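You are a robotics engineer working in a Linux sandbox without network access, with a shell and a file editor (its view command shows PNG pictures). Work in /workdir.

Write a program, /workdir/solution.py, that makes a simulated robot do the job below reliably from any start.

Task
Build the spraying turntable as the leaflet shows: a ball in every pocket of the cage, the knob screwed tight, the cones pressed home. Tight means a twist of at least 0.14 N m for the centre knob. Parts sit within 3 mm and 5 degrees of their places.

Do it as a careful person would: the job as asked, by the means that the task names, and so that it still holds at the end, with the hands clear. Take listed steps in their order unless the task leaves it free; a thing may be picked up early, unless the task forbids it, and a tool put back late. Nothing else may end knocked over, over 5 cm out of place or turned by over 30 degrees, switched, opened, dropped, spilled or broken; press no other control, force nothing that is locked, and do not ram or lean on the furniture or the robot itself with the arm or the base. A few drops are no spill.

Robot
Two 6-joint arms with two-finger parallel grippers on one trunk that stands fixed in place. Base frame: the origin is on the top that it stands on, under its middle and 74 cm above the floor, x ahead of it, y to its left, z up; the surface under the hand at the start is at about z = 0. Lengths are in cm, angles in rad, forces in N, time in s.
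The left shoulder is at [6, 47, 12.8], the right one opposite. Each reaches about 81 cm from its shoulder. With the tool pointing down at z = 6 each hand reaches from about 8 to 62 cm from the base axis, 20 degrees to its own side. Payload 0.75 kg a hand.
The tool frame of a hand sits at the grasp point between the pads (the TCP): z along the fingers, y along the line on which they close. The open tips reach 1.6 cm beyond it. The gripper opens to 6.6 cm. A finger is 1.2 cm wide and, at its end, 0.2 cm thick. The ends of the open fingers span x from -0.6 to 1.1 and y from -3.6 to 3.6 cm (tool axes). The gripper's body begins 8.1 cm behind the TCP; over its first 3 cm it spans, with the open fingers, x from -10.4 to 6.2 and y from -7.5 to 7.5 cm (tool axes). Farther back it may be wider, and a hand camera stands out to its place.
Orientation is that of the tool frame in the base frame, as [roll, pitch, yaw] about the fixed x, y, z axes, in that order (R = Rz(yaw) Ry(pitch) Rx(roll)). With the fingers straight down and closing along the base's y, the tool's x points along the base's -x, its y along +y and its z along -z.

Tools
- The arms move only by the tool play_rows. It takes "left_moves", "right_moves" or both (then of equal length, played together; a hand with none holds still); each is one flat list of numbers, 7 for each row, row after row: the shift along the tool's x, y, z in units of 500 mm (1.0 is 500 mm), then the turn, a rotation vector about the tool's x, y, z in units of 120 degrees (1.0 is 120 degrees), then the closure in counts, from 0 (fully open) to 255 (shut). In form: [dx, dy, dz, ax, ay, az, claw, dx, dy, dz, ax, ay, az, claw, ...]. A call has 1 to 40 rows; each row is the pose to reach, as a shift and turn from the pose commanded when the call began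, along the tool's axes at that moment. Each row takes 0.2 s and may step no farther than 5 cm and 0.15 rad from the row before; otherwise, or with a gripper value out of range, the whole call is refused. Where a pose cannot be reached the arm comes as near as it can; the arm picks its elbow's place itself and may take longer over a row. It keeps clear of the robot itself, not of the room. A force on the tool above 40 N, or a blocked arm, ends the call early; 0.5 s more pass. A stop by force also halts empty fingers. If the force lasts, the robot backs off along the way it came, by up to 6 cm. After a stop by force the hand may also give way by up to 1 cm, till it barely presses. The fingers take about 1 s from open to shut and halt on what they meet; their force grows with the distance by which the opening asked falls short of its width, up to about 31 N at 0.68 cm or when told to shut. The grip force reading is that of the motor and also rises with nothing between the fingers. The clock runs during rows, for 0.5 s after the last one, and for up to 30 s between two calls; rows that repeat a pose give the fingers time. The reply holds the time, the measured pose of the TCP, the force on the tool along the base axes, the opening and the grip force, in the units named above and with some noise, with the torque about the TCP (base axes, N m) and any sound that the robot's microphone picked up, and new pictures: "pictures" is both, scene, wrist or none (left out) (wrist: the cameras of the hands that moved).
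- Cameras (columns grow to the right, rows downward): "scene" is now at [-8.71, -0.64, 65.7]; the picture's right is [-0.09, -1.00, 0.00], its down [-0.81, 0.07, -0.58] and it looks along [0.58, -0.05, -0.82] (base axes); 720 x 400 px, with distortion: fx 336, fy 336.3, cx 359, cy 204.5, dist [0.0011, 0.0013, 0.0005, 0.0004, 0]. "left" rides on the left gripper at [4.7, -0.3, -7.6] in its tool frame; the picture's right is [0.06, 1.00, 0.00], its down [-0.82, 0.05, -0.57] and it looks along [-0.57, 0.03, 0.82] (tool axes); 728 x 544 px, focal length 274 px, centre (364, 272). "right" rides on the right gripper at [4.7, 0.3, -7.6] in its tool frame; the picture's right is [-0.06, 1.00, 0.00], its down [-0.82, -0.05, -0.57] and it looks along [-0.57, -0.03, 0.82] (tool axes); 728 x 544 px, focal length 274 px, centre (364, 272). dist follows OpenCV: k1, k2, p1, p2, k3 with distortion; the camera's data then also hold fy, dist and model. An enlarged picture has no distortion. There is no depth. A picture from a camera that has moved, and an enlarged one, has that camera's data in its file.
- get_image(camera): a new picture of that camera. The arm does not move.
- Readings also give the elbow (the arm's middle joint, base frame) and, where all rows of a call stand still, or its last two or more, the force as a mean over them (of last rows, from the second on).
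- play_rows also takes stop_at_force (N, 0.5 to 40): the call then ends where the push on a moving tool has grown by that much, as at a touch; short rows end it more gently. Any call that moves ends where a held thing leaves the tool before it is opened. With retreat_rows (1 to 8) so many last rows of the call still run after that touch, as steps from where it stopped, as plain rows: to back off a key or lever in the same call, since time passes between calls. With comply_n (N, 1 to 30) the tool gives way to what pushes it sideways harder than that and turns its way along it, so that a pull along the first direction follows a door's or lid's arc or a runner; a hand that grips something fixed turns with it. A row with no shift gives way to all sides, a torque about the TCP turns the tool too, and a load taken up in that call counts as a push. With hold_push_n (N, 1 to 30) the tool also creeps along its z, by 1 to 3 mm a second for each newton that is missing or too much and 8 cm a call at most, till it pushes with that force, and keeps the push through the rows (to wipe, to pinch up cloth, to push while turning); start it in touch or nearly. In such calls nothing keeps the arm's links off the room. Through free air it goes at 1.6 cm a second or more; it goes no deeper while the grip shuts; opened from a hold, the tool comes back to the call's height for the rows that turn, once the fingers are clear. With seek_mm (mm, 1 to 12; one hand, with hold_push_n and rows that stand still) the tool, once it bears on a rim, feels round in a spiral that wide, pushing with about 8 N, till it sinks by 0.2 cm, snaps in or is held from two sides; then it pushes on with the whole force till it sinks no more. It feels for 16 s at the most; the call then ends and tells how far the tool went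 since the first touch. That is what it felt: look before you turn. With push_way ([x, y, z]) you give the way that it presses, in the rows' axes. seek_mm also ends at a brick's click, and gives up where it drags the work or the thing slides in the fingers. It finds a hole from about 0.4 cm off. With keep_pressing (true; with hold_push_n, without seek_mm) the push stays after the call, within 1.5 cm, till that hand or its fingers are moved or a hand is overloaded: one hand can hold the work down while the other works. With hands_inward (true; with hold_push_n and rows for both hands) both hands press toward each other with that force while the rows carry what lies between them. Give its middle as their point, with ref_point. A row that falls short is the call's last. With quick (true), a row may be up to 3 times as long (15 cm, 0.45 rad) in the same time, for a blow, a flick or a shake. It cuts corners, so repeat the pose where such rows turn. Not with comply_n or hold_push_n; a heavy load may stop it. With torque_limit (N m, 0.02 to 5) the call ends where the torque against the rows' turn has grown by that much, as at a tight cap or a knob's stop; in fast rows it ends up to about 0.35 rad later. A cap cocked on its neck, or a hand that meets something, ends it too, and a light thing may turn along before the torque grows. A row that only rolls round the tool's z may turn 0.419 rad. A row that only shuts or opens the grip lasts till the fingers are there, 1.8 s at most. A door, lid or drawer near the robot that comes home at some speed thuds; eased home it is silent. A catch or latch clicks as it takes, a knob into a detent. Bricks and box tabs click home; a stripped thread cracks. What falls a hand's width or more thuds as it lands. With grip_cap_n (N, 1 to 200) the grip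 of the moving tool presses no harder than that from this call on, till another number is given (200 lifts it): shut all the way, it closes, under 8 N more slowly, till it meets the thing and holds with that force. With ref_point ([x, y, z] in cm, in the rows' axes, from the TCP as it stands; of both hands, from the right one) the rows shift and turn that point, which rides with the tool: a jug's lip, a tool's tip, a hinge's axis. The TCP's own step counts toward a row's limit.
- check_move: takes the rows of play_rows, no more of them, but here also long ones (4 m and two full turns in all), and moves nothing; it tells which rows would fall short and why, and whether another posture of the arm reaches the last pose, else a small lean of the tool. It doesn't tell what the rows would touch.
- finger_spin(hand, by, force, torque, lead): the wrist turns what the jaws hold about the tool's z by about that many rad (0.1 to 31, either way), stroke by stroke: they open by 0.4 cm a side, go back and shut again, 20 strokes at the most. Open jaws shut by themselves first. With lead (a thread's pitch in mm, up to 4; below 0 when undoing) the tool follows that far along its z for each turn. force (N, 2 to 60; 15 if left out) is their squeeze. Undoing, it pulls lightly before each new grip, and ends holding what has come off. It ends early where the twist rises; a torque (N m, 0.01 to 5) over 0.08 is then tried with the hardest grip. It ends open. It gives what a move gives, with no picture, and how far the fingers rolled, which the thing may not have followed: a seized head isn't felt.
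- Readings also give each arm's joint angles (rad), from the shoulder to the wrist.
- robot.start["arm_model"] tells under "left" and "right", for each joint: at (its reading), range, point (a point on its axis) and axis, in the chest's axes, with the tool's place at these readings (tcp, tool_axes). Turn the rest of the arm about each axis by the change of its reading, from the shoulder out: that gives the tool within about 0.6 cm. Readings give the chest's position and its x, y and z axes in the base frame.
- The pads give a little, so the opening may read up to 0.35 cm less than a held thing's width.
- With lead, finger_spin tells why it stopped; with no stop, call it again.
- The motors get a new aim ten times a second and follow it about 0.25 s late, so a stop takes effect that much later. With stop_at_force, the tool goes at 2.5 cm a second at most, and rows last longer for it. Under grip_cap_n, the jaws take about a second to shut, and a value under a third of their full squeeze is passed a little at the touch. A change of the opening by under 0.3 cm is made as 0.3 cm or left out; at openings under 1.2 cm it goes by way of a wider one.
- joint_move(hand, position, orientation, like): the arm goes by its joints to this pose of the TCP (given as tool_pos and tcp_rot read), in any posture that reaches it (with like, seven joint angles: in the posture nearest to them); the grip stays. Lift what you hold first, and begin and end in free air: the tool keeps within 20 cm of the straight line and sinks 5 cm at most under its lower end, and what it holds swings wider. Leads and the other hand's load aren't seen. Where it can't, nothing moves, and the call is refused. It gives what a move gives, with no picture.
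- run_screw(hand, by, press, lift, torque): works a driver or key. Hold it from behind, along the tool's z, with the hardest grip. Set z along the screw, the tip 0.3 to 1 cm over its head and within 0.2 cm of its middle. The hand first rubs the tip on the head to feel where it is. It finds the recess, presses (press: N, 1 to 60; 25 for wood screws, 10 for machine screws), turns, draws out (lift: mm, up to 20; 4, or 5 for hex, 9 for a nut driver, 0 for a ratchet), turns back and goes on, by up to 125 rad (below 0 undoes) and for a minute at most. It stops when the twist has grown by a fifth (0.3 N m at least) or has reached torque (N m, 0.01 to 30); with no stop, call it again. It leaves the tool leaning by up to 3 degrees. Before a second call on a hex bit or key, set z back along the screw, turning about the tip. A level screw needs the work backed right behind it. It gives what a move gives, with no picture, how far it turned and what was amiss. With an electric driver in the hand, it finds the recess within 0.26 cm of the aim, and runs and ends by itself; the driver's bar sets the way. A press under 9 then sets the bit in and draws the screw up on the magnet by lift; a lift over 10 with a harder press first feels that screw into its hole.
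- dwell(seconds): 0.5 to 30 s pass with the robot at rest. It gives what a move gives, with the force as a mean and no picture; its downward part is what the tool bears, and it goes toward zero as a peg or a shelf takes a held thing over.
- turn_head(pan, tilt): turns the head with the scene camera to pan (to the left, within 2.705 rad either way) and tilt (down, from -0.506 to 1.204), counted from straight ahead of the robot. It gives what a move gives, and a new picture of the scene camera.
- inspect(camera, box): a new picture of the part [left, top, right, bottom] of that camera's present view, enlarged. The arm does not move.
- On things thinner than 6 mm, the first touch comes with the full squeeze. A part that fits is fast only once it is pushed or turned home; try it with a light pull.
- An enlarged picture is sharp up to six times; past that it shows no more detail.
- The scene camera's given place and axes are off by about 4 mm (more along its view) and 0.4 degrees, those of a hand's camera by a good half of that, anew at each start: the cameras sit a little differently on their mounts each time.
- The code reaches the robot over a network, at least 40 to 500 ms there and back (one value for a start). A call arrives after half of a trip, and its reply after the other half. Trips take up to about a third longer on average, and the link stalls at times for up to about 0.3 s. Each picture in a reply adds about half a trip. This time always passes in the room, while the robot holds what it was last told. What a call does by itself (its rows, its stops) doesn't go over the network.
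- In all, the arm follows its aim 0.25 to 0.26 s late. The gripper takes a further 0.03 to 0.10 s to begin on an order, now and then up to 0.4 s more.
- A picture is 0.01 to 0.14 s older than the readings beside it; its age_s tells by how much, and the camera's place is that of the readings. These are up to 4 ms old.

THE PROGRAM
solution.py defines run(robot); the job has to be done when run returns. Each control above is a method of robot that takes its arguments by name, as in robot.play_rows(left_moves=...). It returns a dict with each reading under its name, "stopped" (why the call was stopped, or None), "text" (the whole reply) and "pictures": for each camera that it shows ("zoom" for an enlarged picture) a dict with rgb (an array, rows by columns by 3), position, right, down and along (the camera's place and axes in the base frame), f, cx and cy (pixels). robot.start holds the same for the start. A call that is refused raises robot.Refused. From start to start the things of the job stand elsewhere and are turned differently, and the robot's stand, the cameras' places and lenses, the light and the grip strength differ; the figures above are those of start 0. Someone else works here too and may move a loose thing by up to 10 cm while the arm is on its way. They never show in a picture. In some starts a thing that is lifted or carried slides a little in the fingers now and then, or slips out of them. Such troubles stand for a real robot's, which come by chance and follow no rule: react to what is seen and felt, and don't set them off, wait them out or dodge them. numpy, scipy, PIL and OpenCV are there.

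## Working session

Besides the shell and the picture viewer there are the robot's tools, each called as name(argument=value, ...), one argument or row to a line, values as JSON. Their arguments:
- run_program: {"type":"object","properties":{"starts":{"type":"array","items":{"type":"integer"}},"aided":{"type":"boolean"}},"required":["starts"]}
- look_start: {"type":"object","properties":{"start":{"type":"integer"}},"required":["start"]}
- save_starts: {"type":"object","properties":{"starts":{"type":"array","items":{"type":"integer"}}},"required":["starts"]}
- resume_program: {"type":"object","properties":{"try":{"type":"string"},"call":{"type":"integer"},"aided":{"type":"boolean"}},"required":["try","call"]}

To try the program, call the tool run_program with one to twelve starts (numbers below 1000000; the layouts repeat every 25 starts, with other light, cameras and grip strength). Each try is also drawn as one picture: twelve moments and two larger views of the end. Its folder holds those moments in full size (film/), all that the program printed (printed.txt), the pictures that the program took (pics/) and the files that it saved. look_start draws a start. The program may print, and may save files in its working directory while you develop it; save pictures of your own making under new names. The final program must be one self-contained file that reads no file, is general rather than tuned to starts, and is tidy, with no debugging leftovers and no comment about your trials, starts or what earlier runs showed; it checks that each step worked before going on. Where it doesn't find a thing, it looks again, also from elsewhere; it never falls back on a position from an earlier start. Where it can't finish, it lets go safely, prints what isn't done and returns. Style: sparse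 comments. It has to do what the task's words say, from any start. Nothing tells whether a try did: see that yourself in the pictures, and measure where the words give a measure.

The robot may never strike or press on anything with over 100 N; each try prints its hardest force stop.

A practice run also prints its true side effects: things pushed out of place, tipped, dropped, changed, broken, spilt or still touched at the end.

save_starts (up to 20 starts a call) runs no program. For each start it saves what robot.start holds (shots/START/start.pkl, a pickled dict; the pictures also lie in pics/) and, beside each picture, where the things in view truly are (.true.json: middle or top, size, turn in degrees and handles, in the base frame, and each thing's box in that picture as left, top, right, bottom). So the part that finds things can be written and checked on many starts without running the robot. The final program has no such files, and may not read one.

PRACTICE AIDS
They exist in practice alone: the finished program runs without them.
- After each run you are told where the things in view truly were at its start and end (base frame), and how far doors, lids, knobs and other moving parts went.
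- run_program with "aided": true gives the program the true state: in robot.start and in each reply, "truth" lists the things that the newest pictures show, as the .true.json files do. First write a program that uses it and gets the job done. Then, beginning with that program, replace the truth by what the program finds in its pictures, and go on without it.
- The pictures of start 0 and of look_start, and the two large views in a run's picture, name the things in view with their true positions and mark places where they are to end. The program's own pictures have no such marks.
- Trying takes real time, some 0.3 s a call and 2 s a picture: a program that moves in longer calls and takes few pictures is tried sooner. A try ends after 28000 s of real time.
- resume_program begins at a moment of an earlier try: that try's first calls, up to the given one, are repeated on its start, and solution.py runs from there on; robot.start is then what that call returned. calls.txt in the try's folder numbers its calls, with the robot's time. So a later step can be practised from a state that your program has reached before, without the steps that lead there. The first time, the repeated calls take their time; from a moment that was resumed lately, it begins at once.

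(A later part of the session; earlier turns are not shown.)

```bash
cd /workdir && wc -l src/*.py && cat src/a_geometry.py src/d_arm.py
```

```text
   75 src/a_geometry.py
  285 src/b_vision.py
  224 src/c_finding.py
  310 src/d_arm.py
  235 src/e_bench.py
  549 src/f_job.py
 1678 total
"""Builds the spraying turntable: cage, balls, platter, knob, cones. Lengths are in cm."""
import cv2
import numpy as np
from scipy import ndimage
from scipy.spatial.transform import Rotation

X, Y, Z = np.eye(3)
DOWN = np.diag([-1.0, 1.0, -1.0])


class Setback(Exception):
    """A step did not work out and may be tried again."""


# ---------------------------------------------------------------- geometry

def turn(v):
    v = np.asarray(v, float)
    return Rotation.from_rotvec(v.reshape(-1, 3)).as_matrix().reshape(v.shape + (3,))


def about(axis, angle):
    return turn(np.multiply.outer(angle, axis))


def frame(p=(0, 0, 0), R=np.eye(3)):
    p = np.asarray(p, float)
    T = np.zeros(np.broadcast_shapes(p.shape[:-1], R.shape[:-2]) + (4, 4))
    T[..., :3, :3], T[..., :3, 3], T[..., 3, 3] = R[..., :3, :3], p, 1
    return T


def inv(T):
    return np.linalg.inv(T)


def apply(T, points):
    return np.asarray(points, float) @ T[:3, :3].T + T[:3, 3]


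def shifted(T, by):
    return frame(T[..., :3, 3] + by, T)


def norm(v):
    return np.linalg.norm(v, axis=-1)


def unit(v):
    return v / (norm(v)[..., None] + 1e-12)


def twist(T):
    return np.concatenate([T[..., :3, 3], Rotation.from_matrix(T[..., :3, :3]).as_rotvec()], -1)


def untwist(t):
    return frame(t[..., :3], turn(t[..., 3:]))


def swing(a, b):
    """The least turn that takes direction a to direction b."""
    axis = np.cross(a, b)
    return turn(unit(axis) * np.arctan2(norm(axis), a @ b))


def around(n):
    return np.arange(n) * 2 * np.pi / n


def ring(n, r, z=0.0):
    return np.c_[r * np.cos(around(n)), r * np.sin(around(n)), np.full(n, z)]
def say(*a): pass  #dev
def show(*a): pass  #dev
def mark(*a): pass  #dev
from c_finding import *  #dev


# ---------------------------------------------------------------- the arms

FULL_WIDTH = 6.6
ERROR_SPREAD = np.repeat([0.05, 0.7, 0.012, 0.25, 0.005], [6, 3, 3, 3, 3])
FRICTION = np.array([0.003, 0.014, 0.003, 0.002, 0.002, 0.002])
PRESLIDE = np.array([0.002, 0.004, 0.008, 0.004, 0.008, 0.003])
STIFFNESS = np.array([90, 240, 240, 78, 37, 10]) * 100.0


class Chain:
    """A six-joint arm with a spherical wrist, measured off the robot's own arm model."""

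    def __init__(self, start, name):
        model, used, chest = start['arm_model'][name], [0, 1, 3, 4, 5, 6], np.array(start['chest axes']).T
        at, self.limits = np.array(model['at'])[used], np.array(model['range'])[used]
        point = np.array(model['point'])[used] @ chest.T + start['chest position']
        axis = unit(np.array(model['axis'])[used] @ chest.T)
        upper, fore = point[2] - point[1], point[4] - point[2]
        hand = chest @ model['tcp'] + start['chest position'] - point[4]
        ahead = np.cross(axis[1], Z)
        self.shoulder, self.upper, self.fore, self.hand = point[1], norm(upper), norm(fore), norm(hand)
        self.signs = np.sign([axis[0, 2], 1, 1, axis[3] @ fore, 1, axis[5] @ hand])
        self.lean = np.arctan2(upper @ ahead, upper[2]) - at[1]
        self.bend = np.arctan2(fore @ ahead, fore[2]) - at[1] - at[2]

    def links(self, q):
        """Tool pose, joint axes and points on them, for one posture or many."""
        a = np.moveaxis(q * self.signs, -1, 0)
        R1 = about(Z, a[0])
        R2, R3 = R1 @ about(Y, a[1] + self.lean), R1 @ about(Y, a[1] + a[2] + self.bend)
        R4 = R3 @ about(Z, a[3])
        R5 = R4 @ about(Y, a[4])
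        elbow = self.shoulder + self.upper * R2[..., 2]
        wrist, shoulder = elbow + self.fore * R3[..., 2], self.shoulder + 0 * elbow
        axes = np.stack([R1[..., 2], R1[..., 1], R1[..., 1], R3[..., 2], R4[..., 1], R5[..., 2]], -2)
        tool = frame(wrist + self.hand * R5[..., 2], R5 @ about(Z, a[5]))
        return tool, axes * self.signs[:, None], np.stack([shoulder, shoulder, elbow, wrist, wrist, wrist], -2)

    def forward(self, q):
        return self.links(q)[0]

    def levers(self, q):
        """How fast each joint raises the tool."""
        tool, axes, points = self.links(q)
        return np.cross(axes, tool[..., None, :3, 3] - points)[..., 2]

    def inverse(self, T):
        """The posture with the elbow up and the wrist bent down; NaN out of reach."""
        R = T[..., :3, :3]
        w = T[..., :3, 3] - self.hand * R[..., 2] - self.shoulder
        heading = np.arctan2(w[..., 1], w[..., 0])
        cos = (norm(w) ** 2 - self.upper ** 2 - self.fore ** 2) / (2 * self.upper * self.fore)
        knee = np.arccos(np.clip(cos, -1, 1))
        rise = np.arccos(unit(w)[..., 2]) - np.arctan2(self.fore * np.sin(knee), self.upper + self.fore * np.cos(knee))
        M = np.swapaxes(about(Z, heading) @ about(Y, rise + knee), -1, -2) @ R
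        q = np.stack([heading, rise - self.lean, knee + self.lean - self.bend, np.arctan2(M[..., 1, 2], M[..., 0, 2]),
                      np.arccos(np.clip(M[..., 2, 2], -1, 1)), np.arctan2(M[..., 2, 1], -M[..., 2, 0])], -1)
        return np.where((abs(cos) < 1)[..., None], q * self.signs, np.nan)


class Arm:
    """Moves a hand to true poses, allowing for the errors of its readings and for its joints' sag and friction."""

    def __init__(self, robot, name):
        self.robot, self.name, self.chain = robot, name, Chain(robot.start, name)
        self.error, self.error_cov, self.sightings = np.zeros(18), np.diag(ERROR_SPREAD ** 2), []
        self.claw, self.load, self.held, self.parked, self.gains = 0, None, None, False, 1.0
        self.note(robot.start)
        self.command, self.way, self.trim = self.q, np.zeros(6), np.zeros(6)
        self.camera = inv(self.chain.forward(self.q)) @ camera_pose(robot.start['pictures'][name])
        self.sag, self.evidence = np.array([0, 0.018, 0.008, 0.04, 0.028, 0]), np.full(6, 0.3)

    def note(self, reply):
        rotation = Rotation.from_euler('xyz', reply[self.name + '_tcp_rot']).as_matrix()
        self.q = self.chain.inverse(frame(reply[self.name + '_tool_pos'], rotation))
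        if np.isnan(self.q).any():
            self.q = np.delete(reply[self.name + '_joint angles'], 2)
        self.heard = str(reply.get('heard', ''))
        self.width, self.force, self.moment = (np.array(reply[self.name + k]) for k in ('_width', '_ft_force', '_moment'))

    # The readings are off by an offset of each joint, of the arm's foot and of the camera on its mount.

    def foot(self, error):
        return frame(self.chain.shoulder) @ untwist(error[6:12]) @ frame(-self.chain.shoulder)

    def pose(self, q=None):
        return self.foot(self.error) @ self.chain.forward((self.q if q is None else q) + self.error[:6])

    def posture(self, T):
        return self.chain.inverse(inv(self.foot(self.error)) @ T) - self.error[:6]

    def camera_model(self, q):
        """Where the camera's mount is in these postures, and how that changes with the errors."""
        def mount(e):
            return self.foot(e) @ self.chain.forward(q + e[:6]) @ untwist(e[12:])

        here = mount(self.error)
        return here, np.stack([twist(inv(here) @ mount(self.error + 1e-4 * e)) / 1e-4 for e in np.eye(18)], -1)

    def learn(self, hand):
        """Refit the errors with one more sighting of the hand's true pose."""
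        floor = np.diag(np.repeat([0.03, 0.0015], 3) ** 2)
        self.sightings.append((self.q, hand.T @ untwist(self.error[12:]), inv(np.linalg.cholesky(hand.cov + floor))))
        q, seen, root = (np.array(a) for a in zip(*self.sightings))
        for step in range(6):
            here, J = self.camera_model(q)
            miss = (root @ twist(inv(here) @ seen)[..., None])[..., 0]
            weight = 1 / np.sqrt(1 + (miss ** 2).sum(1) / 15 * min(step, 1))[:, None]
            A, prior = (root @ J * weight[..., None]).reshape(-1, 18), ERROR_SPREAD ** -2
            self.error_cov = inv(A.T @ A + np.diag(prior))
            self.error = self.error + self.error_cov @ (A.T @ (miss * weight).ravel() - prior * self.error)
        say('learn', self.name, (miss ** 2).sum(1), self.error[:6] * 1e3, self.error[12:15])  #dev

    def look(self, spread=(0,) * 6, box=None):
        """A picture from the hand, and the hand as a body that carries it."""
        if box is None:
            picture = self.robot.get_image(camera=self.name)['pictures'][self.name]
        else:
            picture = self.robot.inspect(camera=self.name, box=box)['pictures']['zoom']
        read = camera_pose(picture) @ inv(self.camera)
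        hand = Body(self.pose(), spread)
        return View(picture, hand, read @ inv(untwist(self.error[12:])), self.gains), hand

    # Moving.

    def follow(self, path, pace=3.5, rest=0):
        """Go through these postures, with the command leading each joint by what it sags and sticks."""
        ways = []
        for step in np.diff(np.r_[[self.q], path], axis=0):
            self.way = np.clip(self.way + 2 * step / PRESLIDE, -1, 1)
            ways.append(self.way)
        sag = self.sag / 50 + (self.load.weight if self.load else 0) / STIFFNESS
        lead = sag * self.chain.levers(path) + FRICTION * ways + self.trim
        self.play(np.r_[[self.command], path + lead], pace, rest)

    def play(self, commands, pace, rest):
        poses = self.chain.forward(commands)
        steps = twist(inv(poses[:-1]) @ poses[1:])
        time = np.r_[0, np.cumsum(np.maximum(norm(steps[:, :3]) / pace, norm(steps[:, 3:]) / 0.13) + 1e-9)]
        knots = np.arange(int(time[-1] + 1) + 2)
        speed = np.minimum(np.minimum(knots[1:], knots[:0:-1]), 2)
        when = np.cumsum(np.r_[speed, np.zeros(rest)]) / speed.sum() * time[-1]
        rows = np.array([np.interp(when, time, joint) for joint in commands.T]).T
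        for k in range(0, len(rows), 40):
            self.send(rows[k:k + 40])

    def send(self, commands, **options):
        """Play these postures as rows. False where a torque limit ended them."""
        moves = twist(inv(self.chain.forward(self.command)) @ self.chain.forward(commands))
        rows = np.c_[moves[:, :3] / 50, moves[:, 3:] / np.radians(120), np.full(len(moves), self.claw)]
        self.parked = False
        reply = self.robot.play_rows(**{self.name + '_moves': rows.ravel().tolist()}, **options)
        self.note(reply)
        stop = reply['stopped'] or 'out of reach' * ('out of reach' in reply['text'])
        self.command = self.q if stop else commands[-1]
        if stop and 'torque grew' not in stop:
            raise Setback(f'the {self.name} arm {stop}')
        return not stop

    def roll(self, to, step=0.4, **options):
        """Turn the wrist alone to this angle. False where a torque limit ended that."""
        angles = np.linspace(self.command[5], to, int(abs(to - self.command[5]) / step) + 2)[1:]
        rows = np.c_[np.tile(self.command[:5], (len(angles), 1)), angles]
        chunks = np.array_split(rows, int(abs(to - self.command[5]) / 2.8) + 1)
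        return all(self.send(chunk, **options) for chunk in chunks)

    def torque(self):
        """The wrist's torque about the tool's axis, as a mean at rest."""
        self.send(np.tile(self.command, (4, 1)))
        return -self.moment @ self.pose()[:3, 2]

    def jump(self, T):
        """Go by the joints to this pose as read, which also makes the command known."""
        angles = Rotation.from_matrix(T[:3, :3]).as_euler('xyz')
        self.command = self.chain.inverse(T)
        self.note(self.robot.joint_move(hand=self.name, position=T[:3, 3].tolist(), orientation=angles.tolist(),
                                        like=np.insert(self.command, 2, 0).tolist()))

    def straight(self, start, goal, n=8):
        turned = twist(inv(start) @ goal)[3:]
        t = np.arange(1, n + 1)[:, None] / n
        path = self.posture(frame(start[:3, 3] + t * (goal - start)[:3, 3], start[:3, :3] @ turn(t * turned)))
        if not (abs(np.diff(np.r_[[self.posture(start)], path], axis=0)) < 0.6).all():
            raise Setback('a pose is out of reach')
        return path

    def go(self, goal, pace=1.5):
        self.follow(self.straight(self.pose(), goal), pace)

    def correct(self, goal, gain=0.6):
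        self.trim = np.clip(self.trim + gain * (self.posture(goal) - self.q), -0.035, 0.035)

    def travel(self, path):
        self.trim = np.zeros(6)
        self.follow(path)
        levers, miss = self.chain.levers(self.q) / 50, np.clip(path[-1] - self.q, -0.015, 0.015)
        say('arrive', self.name, 1e3 * (path[-1] - self.q), self.way, 1e3 * self.sag, self.load and self.load.name, levers)  #dev
        if self.load is None:
            self.evidence += levers ** 2
            self.sag += levers * miss / self.evidence
        self.trim = 0.5 * miss

    def miss(self, goal):
        """How far the held part, or else the point between the fingertips, is from where it would be at the goal."""
        point = self.held[:3, 3] if self.load else 1.5 * Z
        return apply(goal, point) - apply(self.pose(), point)

    def settle(self, goal, across, height=0.15, tries=6):
        """Go to a pose close by, and nudge the hand till it is there."""
        for _ in range(tries):
            miss = self.miss(goal)
            if norm(miss[:2]) < across and abs(miss[2]) < height:
                return True
            aim = shifted(goal, -miss[2] * Z) if abs(miss[2]) < height * 0.6 else goal
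            self.go(aim, 1.0)
            say('   settle', self.miss(goal) * 10, 1e3 * (self.posture(aim) - self.q))  #dev
            self.correct(aim)
        return False

    def enter(self, mouth, depth):
        """Lower the held part that deep past the pose of first touch, by the shoulder alone, which holds the line best."""
        q, shoulder = self.posture(mouth), np.eye(6)[1]
        dip = shoulder / -self.chain.levers(q)[1]
        self.settle(self.pose(q - 0.35 * dip), 0.06, 0.2, 5)
        say('   hover', self.miss(mouth) * 10)  #dev
        level = self.command + FRICTION * (1 - self.way) * shoulder - self.miss(mouth)[2] * dip
        self.way[1] = 1
        for sunk in depth + np.array([-0.05, 0.3, 0.6]):
            self.play(np.array([self.command, level + sunk * dip]), 0.5, 2)
            say('   enter', sunk, self.miss(mouth) * 10, self.force)  #dev
            if self.miss(mouth)[2] > depth:
                return True
        return False

    def press(self, at, force):
        """Lead the joints so that the hand bears straight down on what it touches, on the line through this pose."""
        q = self.posture(shifted(at, -self.miss(at)[2] * Z))
        self.follow((q - force * self.chain.levers(q) / STIFFNESS)[None], 0.5, 3)
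        say('   press', force, self.force, self.miss(at) * 10, 1e3 * (q - self.q), self.width, self.heard)  #dev

    def holding(self):
        return -0.6 < self.width - self.load.width < 0.3

    def set_opening(self, width):
        self.claw = int(np.clip(255 * (1 - width / FULL_WIDTH), 0, 255))

    def grip(self, width):
        self.set_opening(width)
        self.send(self.command[None])

    # The room that the arm takes.

    def spheres(self, q, opening, loaded=False):
        """Centres, radii and wanted clearances of spheres that cover the arm and what it holds."""
        finger = [(x, 0.15, 1.3, 0.3, 0.35) for x in (-0.35, 0.35)] + [(x, 0.4, 0, 0.5, 0.5) for x in (-0.4, 0.5)]
        finger += [(0.2, 0.8, -2, 1.2, 0.6), (0.3, 1.5, -4.5, 1.9, 0.8), (0.3, 1.8, -7, 2.3, 1)]
        hand = [(x, side * (opening / 2 + y), *rest) for x, y, *rest in finger for side in (-1, 1)]
        hand += [(x, y, -10, 2, 1.5) for x in (-1.2, 1.2) for y in (-5.8, -2, 2, 5.8)]
        hand += [(4.8, 0, -9.4, 1.8, 1.2), (-5, 0, -11, 2.4, 1.5), (-8.8, -1, -11, 2.3, 1.2), (-8.8, 1, -11, 2.3, 1.2),
                 (0, 0, -14, 4.2, 1.5), (0, 0, -19, 4, 1.5)]
        if loaded and self.load:
            hand += [(*p, r, 1.2) for p, r in zip(apply(self.held, self.load.bulk[:, :3]), self.load.bulk[:, 3])]
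        hand = np.array(hand)
        tool, axes, points = self.chain.links(q + self.error[:6])
        elbow, wrist, upper = points[:, 2], points[:, 3], points[:, 2] - points[:, 1]
        links = [elbow - 0.2 * np.cross(axes[:, 1], upper)] + [elbow + t * (wrist - elbow) for t in (0.25, 0.5, 0.75)]
        centres = np.concatenate([hand[:, :3] @ np.swapaxes(tool[:, :3, :3], 1, 2) + tool[:, None, :3, 3], np.stack(links, 1)], 1)
        return apply(self.foot(self.error), centres), np.r_[hand[:, 3], [3.5] * 4], np.r_[hand[:, 4], [1.5] * 4]

    def cost(self, q, opening, blocks, loaded=False):
        """How unfit each posture is: 1 is a little awkward, 10 and more is near or in a collision."""
        cost, ok = np.full(len(q), np.inf), ~np.isnan(q).any(1)
        if not ok.any():
            return cost
        q = q[ok]
        centres, radii, wanted = self.spheres(q, opening, loaded)
        gap = centres[..., 2] - radii
        lowest, radii = gap - wanted, np.broadcast_to(radii, gap.shape)
        for block in blocks:
            near = lowest < block.top
            gap[near] = np.minimum(gap[near], block.distance(centres[near]) - radii[near])
        crowding = 12 * (np.maximum(1 - gap / wanted, 0) ** 2).max(1)
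        low, high = self.chain.limits.T + [[0.15], [-0.15]]
        low, high = np.maximum(low, [-9, -9, 0.3, -2.3, 0.55, -9]), np.minimum(high, [9, 9, 9, 2.3, 9, 9])
        strain = 10 * (np.maximum(np.maximum(low - q, q - high), 0) / [0.1, 0.1, 0.25, 0.5, 0.25, 0.1]) ** 2
        cost[ok] = crowding + strain.sum(1)
        return cost

    def route(self, goal, blocks, opening):
        """The straight way in the joints, bent upward and inward as far as it takes to be clear."""
        t = np.arange(1, 25)[:, None] / 24
        direct = self.q + t * (self.posture(goal) - self.q)
        if np.isnan(direct).any():
            raise Setback('a pose is out of reach')
        poses, bump = self.pose(direct), np.minimum(2 * np.sin(np.pi * t), 1)
        inward = unit((self.chain.shoulder - poses[:, :3, 3]) * [1, 1, 0])
        best, least = direct, np.inf
        for lift, pull in [(0, 0)] + [(a, b) for a in (0, 2.5, 5, 9, 14, 20) for b in (0, 5, 12) if a or b]:
            path = self.posture(shifted(poses, bump * (lift * Z + pull * inward))) if lift or pull else direct
            if (abs(np.diff(np.r_[[self.q], path], axis=0)) < 0.5).all():
                cost = self.cost(path, opening, blocks, True).sum() + 0.15 * (lift + pull)
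                if cost < least:
                    best, least = path, cost
            if least < 0.3:
                break
        say('route', self.name, goal[:3, 3], least, best[-1])  #dev
        return best
```

```bash
cd /workdir && cat src/e_bench.py
```

```text
from d_arm import *  #dev


# ---------------------------------------------------------------- the bench: what lies where

SPINS = frame(R=about(Z, around(24)))


class Kind:
    """A kind of part: its shape, its width in the grip, and the leans of the hand that can take it."""

    def __init__(self, name, shape, weight, width, middle, depth, leans):
        self.name, self.shape, self.weight, self.width, self.middle = name, shape, weight, width, middle * Z
        self.opening, self.leans = width + 1.8, np.array(sorted({s * a for a in leans for s in (-1, 1)}))
        self.awkward = np.array([leans[abs(a)] for a in self.leans], float)
        inset = np.outer(0.25 * abs(np.sin(self.leans)) * (shape is CONE) - depth, Z)
        self.grips = frame(self.middle, about(Y, self.leans) @ DOWN) @ frame(inset)
        if shape is BALL:
            self.bulk = np.array([[0, 0, 0, BALL.radius]])
        elif shape.solids[0, 3] > 5:
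            plate = np.concatenate([ring(int(3 * r) + 1, r, 0.5) for r in np.linspace(0, shape.solids[0, 3] - 0.5, 5)])
            self.bulk = np.c_[plate, np.full(len(plate), 0.5)]
        else:
            self.bulk = np.array([[0, 0, z, r] for z, r in ((0.5, 0.5), (1.75, 1.3), (3.2, 1), (4.6, 0.5))]
                                 if shape is CONE else [[0, 0, 1.5, 1.6]])

    def blocks(self, T):
        if self.shape is BALL or T[2, 2] < 0.7:
            return [Block(p, (0, 0), r, p[2] + r) for p, r in zip(apply(T, self.bulk[:, :3]), self.bulk[:, 3])]
        return [Block(apply(T, [x, y, z]), (0, 0), (r0 + r1) / 2, apply(T, [x, y, z])[2])
                for x, y, _, r0, z, r1 in self.shape.solids]


BASES = Kind('base', BASE, 10, 1.5, 0, 0, {0: 0})
CAGES = Kind('cage', CAGE, 2, 3.8, 1.7, 1.1, {0: 0, 0.25: 2, 0.5: 5})
PLATTERS = Kind('platter', PLATTER, 4, 3.8, 1.8, 1.0, {0: 0, 0.25: 2, 0.5: 5})
BALLS = Kind('ball', BALL, 0.6, 2.5, 0, 1.05, {0: 0, 0.25: 0.4, 0.5: 1.2, 0.75: 3})
KNOBS = Kind('knob', KNOB, 0.2, 3.15, 1.0, 1.0, {0: 0, 0.3: 50, 0.55: 52})
CONES = Kind('cone', CONE, 0.2, 2.6, 1.75, 1.15, {0: 0, 0.35: 0.3, 0.7: 0.5, 0.9: 0.7, 1.1: 1.5, 1.27: 3, 1.57: 50, 1.9: 50})
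SEAT = {BASES: 0.0, CAGES: 1.4, PLATTERS: 3.9}
LOWEST = {(KNOBS, 0): 2.8 * Z, **{(CONES, k): socket - PEG * Z for k, socket in enumerate(SOCKETS)}}


def levelled(T, z):
    return frame([*T[:2, 3], z], swing(T[:3, 2], Z) @ T[:3, :3])


class Bench:
    """What the head's camera tells of the room, the loose parts and the turntable as far as it is built."""

    def __init__(self, robot):
        self.robot, self.gains, self.camera = robot, 1.0, None
        self.room, self.clutter, self.loose = [], [], {}
        self.top, self.stack, self.fitted = BASES, None, {}
        self.own = [Block((0, 0), (0, 0), 6, 70)]
        for name in ('left', 'right'):
            shoulder = Chain(robot.start, name).shoulder
            self.own += [Block(shoulder, (0, 0), 12.5, 2.5), Block(shoulder, (0, 0), 8.5, 14)]

    def view(self, picture):
        return View(picture, self.camera, self.camera.prior, self.gains)

    def enlarge(self, low, high):
        """An enlargement between two corners, given as directions from the head's camera."""
        wide, size = self.wide, np.array(self.wide['rgb'].shape[1::-1])
        half = size * np.clip(max((high - low) * wide['f'] / size), 1 / 6, 1) / 2
        middle = np.clip((low + high) / 2 * wide['f'] + [wide['cx'], wide['cy']], half, size - half)
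        box = np.r_[middle - half, middle + half].round().astype(int).tolist()
        return self.view(self.robot.inspect(camera='scene', box=box)['pictures']['zoom'])

    def close_up(self, points):
        q = apply(inv(camera_pose(self.wide)), points)
        return self.enlarge((q[:, :2] / q[:, 2:]).min(0), (q[:, :2] / q[:, 2:]).max(0))

    def stack_view(self):
        return self.close_up(self.stack[:3, 3] + np.r_[ring(12, 10.5, -1), ring(12, 8.5, 6)])

    def panorama(self):
        self.wide = self.robot.turn_head(pan=0.0, tilt=0.95)['pictures']['scene']
        if self.camera is None:
            self.camera = Body(frame(self.wide['position']))
            gains = TopView(self.view(self.wide)).gains
            self.gains = gains / gains.mean()
        view, corner, tile = self.view(self.wide), np.array([-0.98, -0.31]), np.array([0.72, 0.4])
        corners = [corner + [0.66 * i, 0.37 * j] for i in range(3) for j in range(2)]
        view.paste([self.enlarge(c, c + tile) for c in corners], corner, np.array([2.04, 0.77]), 1000)
        return view

    def fit_disc(self, view, shape, guess):
        """A disc's pose near a guess, and the share of its edges that agree."""
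        height = 1.0 if self.stack is None else 0.0
        T = best_fit([view], shape, [guess], (2, 2, height, 0, 0, 0), (14, 9, 6))[1]
        return best_fit([view], shape, [spin(view, shape, T)], resting_spread(shape, height=height), (5, 4, 3, 2, 2))

    def find_disc(self, top, kind, z):
        fits = [self.fit_disc(top.view, kind.shape, frame(top.view.at_height(p, z + 1) - Z)) for p in top.discs(kind.shape)]
        share, T = max(fits, key=lambda f: f[0], default=(0, None))
        say('disc', kind.name, share, T[:3, 3] if share else None)  #dev
        return T if share > 0.35 else None

    def waiting(self):
        return [kind for kind in SEAT if SEAT[kind] > SEAT[self.top]]

    def survey(self):
        """Find everything anew. The arms have to be out of the way."""
        view = self.panorama()
        top = TopView(view)
        self.room = top.walls()
        top.rule_out(self.room)
        self.room += top.leaflets()
        top.rule_out(self.room[2:])
        for kind in self.waiting()[:self.stack is not None]:
            T = self.find_disc(top, kind, SEAT[kind])
            if T is not None and norm((T - self.stack)[:2, 3]) < 1:
                self.cover(kind, T)
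        discs = {k: self.find_disc(top, k, SEAT[k] * (k is self.top)) for k in [self.top] + self.waiting()}
        if self.stack is None and all(T is not None for T in discs.values()):
            bodies = {k: Body(levelled(T, 0), resting_spread(k.shape)) for k, T in discs.items()}
            self.camera.spread[:] = np.repeat([0.4, 0.007], 3)
            fit([(view, k.shape, b) for k, b in bodies.items()], (10, 6, 3, 2, 2))
            self.camera.spread[:] = 0
            discs, top = {k: b.T for k, b in bodies.items()}, TopView(view)
            top.rule_out(self.room)
        elif self.stack is None or discs[self.top] is None:
            raise Setback('the ' + ' and the '.join(k.name for k, T in discs.items() if T is None) + ' cannot be seen')
        self.restack(discs[self.top])
        self.check_seats()
        self.loose = {k: [discs[k]] * (discs[k] is not None) for k in self.waiting()}
        top.rule_out(self.own + self.stack_blocks() + self.loose_blocks())
        self.clutter = top.clutter()
        self.loose.update({kind: self.find_small(top, kind) for kind in (BALLS, KNOBS, CONES)})
        say('survey', self.stack[:3, 3], {k.name: np.array([T[:3, 3] for T in v]) for k, v in self.loose.items()})  #dev
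        show('survey', view, [(k.shape, Body(T)) for k, v in self.loose.items() for T in v] + [(self.top.shape, Body(self.stack))])  #dev

    def find_small(self, top, kind):
        if kind is CONES:
            return top.cones([b for b in self.clutter if b.top <= BLOCK_TOP])
        return [self.resting(top.view, kind, T) for T in (top.balls() if kind is BALLS else top.knobs())]

    def resting(self, view, kind, T):
        """A ball's or the knob's pose along the line of sight, on the table or on a board."""
        low = BALL.radius * (kind is BALLS)
        for board in self.clutter:
            point = view.at_height(T[:3, 3], board.top + 0.92 * low)
            if board.top <= BLOCK_TOP and board.distance(point * [1, 1, 0]) < 0:
                return frame(point)
        return frame(view.at_height(T[:3, 3], low))

    def restack(self, T):
        """Take the top disc's new pose, in the turn nearest to the one it had."""
        options = levelled(T, SEAT[self.top]) @ frame(R=about(Z, around(self.top.shape.symmetry)))
        self.stack = options[0 if self.stack is None else (options[:, :3, 0] @ self.stack[:3, 0]).argmax()]

    def cover(self, kind, T):
        self.top, self.stack, self.fitted = kind, levelled(T, SEAT[kind]), {}

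    def watch(self):
        """Follow the top disc in a close picture, as far as the arms let it be seen."""
        view, was = self.stack_view(), self.stack
        T = best_fit([view], self.top.shape, [was], UPRIGHT, (14, 9, 6))[1]
        body = Body(spin(view, self.top.shape, T), resting_spread(self.top.shape))
        share = fit(self.stack_sights(view, body), (5, 4, 3, 2, 2))[0]
        say('watch', share, twist(inv(was) @ body.T) * np.repeat([10, 57], 3))  #dev
        if share > 0.3:
            self.restack(body.T)
        return view

    def check_seats(self):
        """See which seats of the top disc are taken, and how high the knob and the cones stand."""
        view, self.fitted = self.watch(), {}
        if self.top is CAGES:
            for k, pocket in enumerate(POCKETS):
                centre = apply(self.stack, pocket)
                brow = centre + 0.8 * unit(np.cross(np.cross(view.eye() - centre, Z), view.eye() - centre))
                r, _, b = view.colours(brow, 0.08, 0.16)
                say('   pocket', k, np.median(b / r))  #dev
                if np.median(b / r) < 1.45:
                    self.fitted[BALLS, k] = frame(pocket)
        if self.top is PLATTERS:
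            for key, lowest in LOWEST.items():
                kind = key[0]
                r, g, b = view.colours(apply(self.stack, lowest + kind.middle + 0.3 * Z), 0.3, 0.6)
                guesses = [frame(lowest + z * Z) for z in (0, 0.35, 0.7)]
                share, T = best_fit([view], kind.shape, guesses, (0.1, 0.1, 0.5, 0.03, 0.03, 0), (6, 4, 2, 2), Body(self.stack))
                say('   seat', kind.name, key[1], share, (T[:3, 3] - lowest) * 10, np.median(b / r), np.median(g))  #dev
                if share > 0.4 and (np.median(b / r) < 0.5 if kind is CONES else np.median(g) < 90):
                    self.fitted[key] = T
        show('seats', view, [(k.shape, Body(self.stack @ T)) for (k, _), T in self.fitted.items()] + [(self.top.shape, Body(self.stack))])  #dev

    def proud(self, key):
        """How far the knob or a cone stands above its lowest place."""
        return self.fitted[key][2, 3] - LOWEST[key][2] if key in self.fitted else np.inf

    def stack_sights(self, view, body, *blockers):
        parts = [(kind.shape, Body(T, parent=body)) for (kind, _), T in self.fitted.items()]
        return [(view, self.top.shape, body, parts + list(blockers))] + [(view, *p, blockers) for p in parts if p[0] is CONE]

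    def stack_blocks(self, but=None):
        blocks = BASES.blocks(frame(self.stack[:3, 3] * [1, 1, 0])) + self.top.blocks(self.stack)
        return blocks + self.blocks_of([(kind, self.stack @ T) for (kind, _), T in self.fitted.items()], but)

    def loose_blocks(self, but=None):
        return self.blocks_of([(kind, T) for kind, poses in self.loose.items() for T in poses], but)

    def blocks_of(self, parts, but):
        return [b for kind, T in parts if but is None or norm((T - but)[:3, 3]) > 0.5 for b in kind.blocks(T)]

    def blocks(self, but=None):
        return self.room + self.own + self.clutter + self.stack_blocks(but) + self.loose_blocks(but)

    def remove(self, kind, part):
        self.loose[kind] = [T for T in self.loose[kind] if T is not part]

    def recognise(self, view, kind, part):
        """The part's pose in a close picture, or None where it is no longer there."""
        if kind is BALLS:
            score, T = slide(view, BALL, part, 1.5)
            share, T = best_fit([view], BALL, [self.resting(view, kind, T)], UPRIGHT, (2.5, 2))
            say('ball seen', score, share, T[:3, 3] - part[:3, 3])  #dev
            return T if score > 0.36 else None
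        guesses = [part]
        if kind is CONES:
            middle = apply(part, [0, 0, 2.45])
            rests = [T for T in cone_rests(middle[2] > 2) if T[:3, 2] @ part[:3, 2] > 0.75 or T[2, 2] > 0.9]
            guesses += [shifted(T, (middle - apply(T, [0, 0, 2.45])) * [1, 1, 0]) for T in rests]
        fits = []
        for guess in guesses:
            T = slide(view, kind.shape, guess, 1.5)[1]
            foot = view.at_height(apply(T, kind.middle), apply(guess, kind.middle)[2])
            carrier = Body(frame(foot), resting_spread(kind.shape, guess, *((0.3, 0.02) if kind in SEAT else (0.12, 0))))
            body = Body(frame(-guess[:3, :3] @ kind.middle, guess), parent=carrier)
            fits.append((fit([(view, kind.shape, body)], (14, 8, 5, 3, 2, 2))[0], body.world()))
        share, T = max(fits, key=lambda f: f[0])
        say(kind.name, 'seen', share, T[:3, 3] - part[:3, 3], T[:3, 2], part[:3, 2])  #dev
        return T if share > 0.42 else None
```

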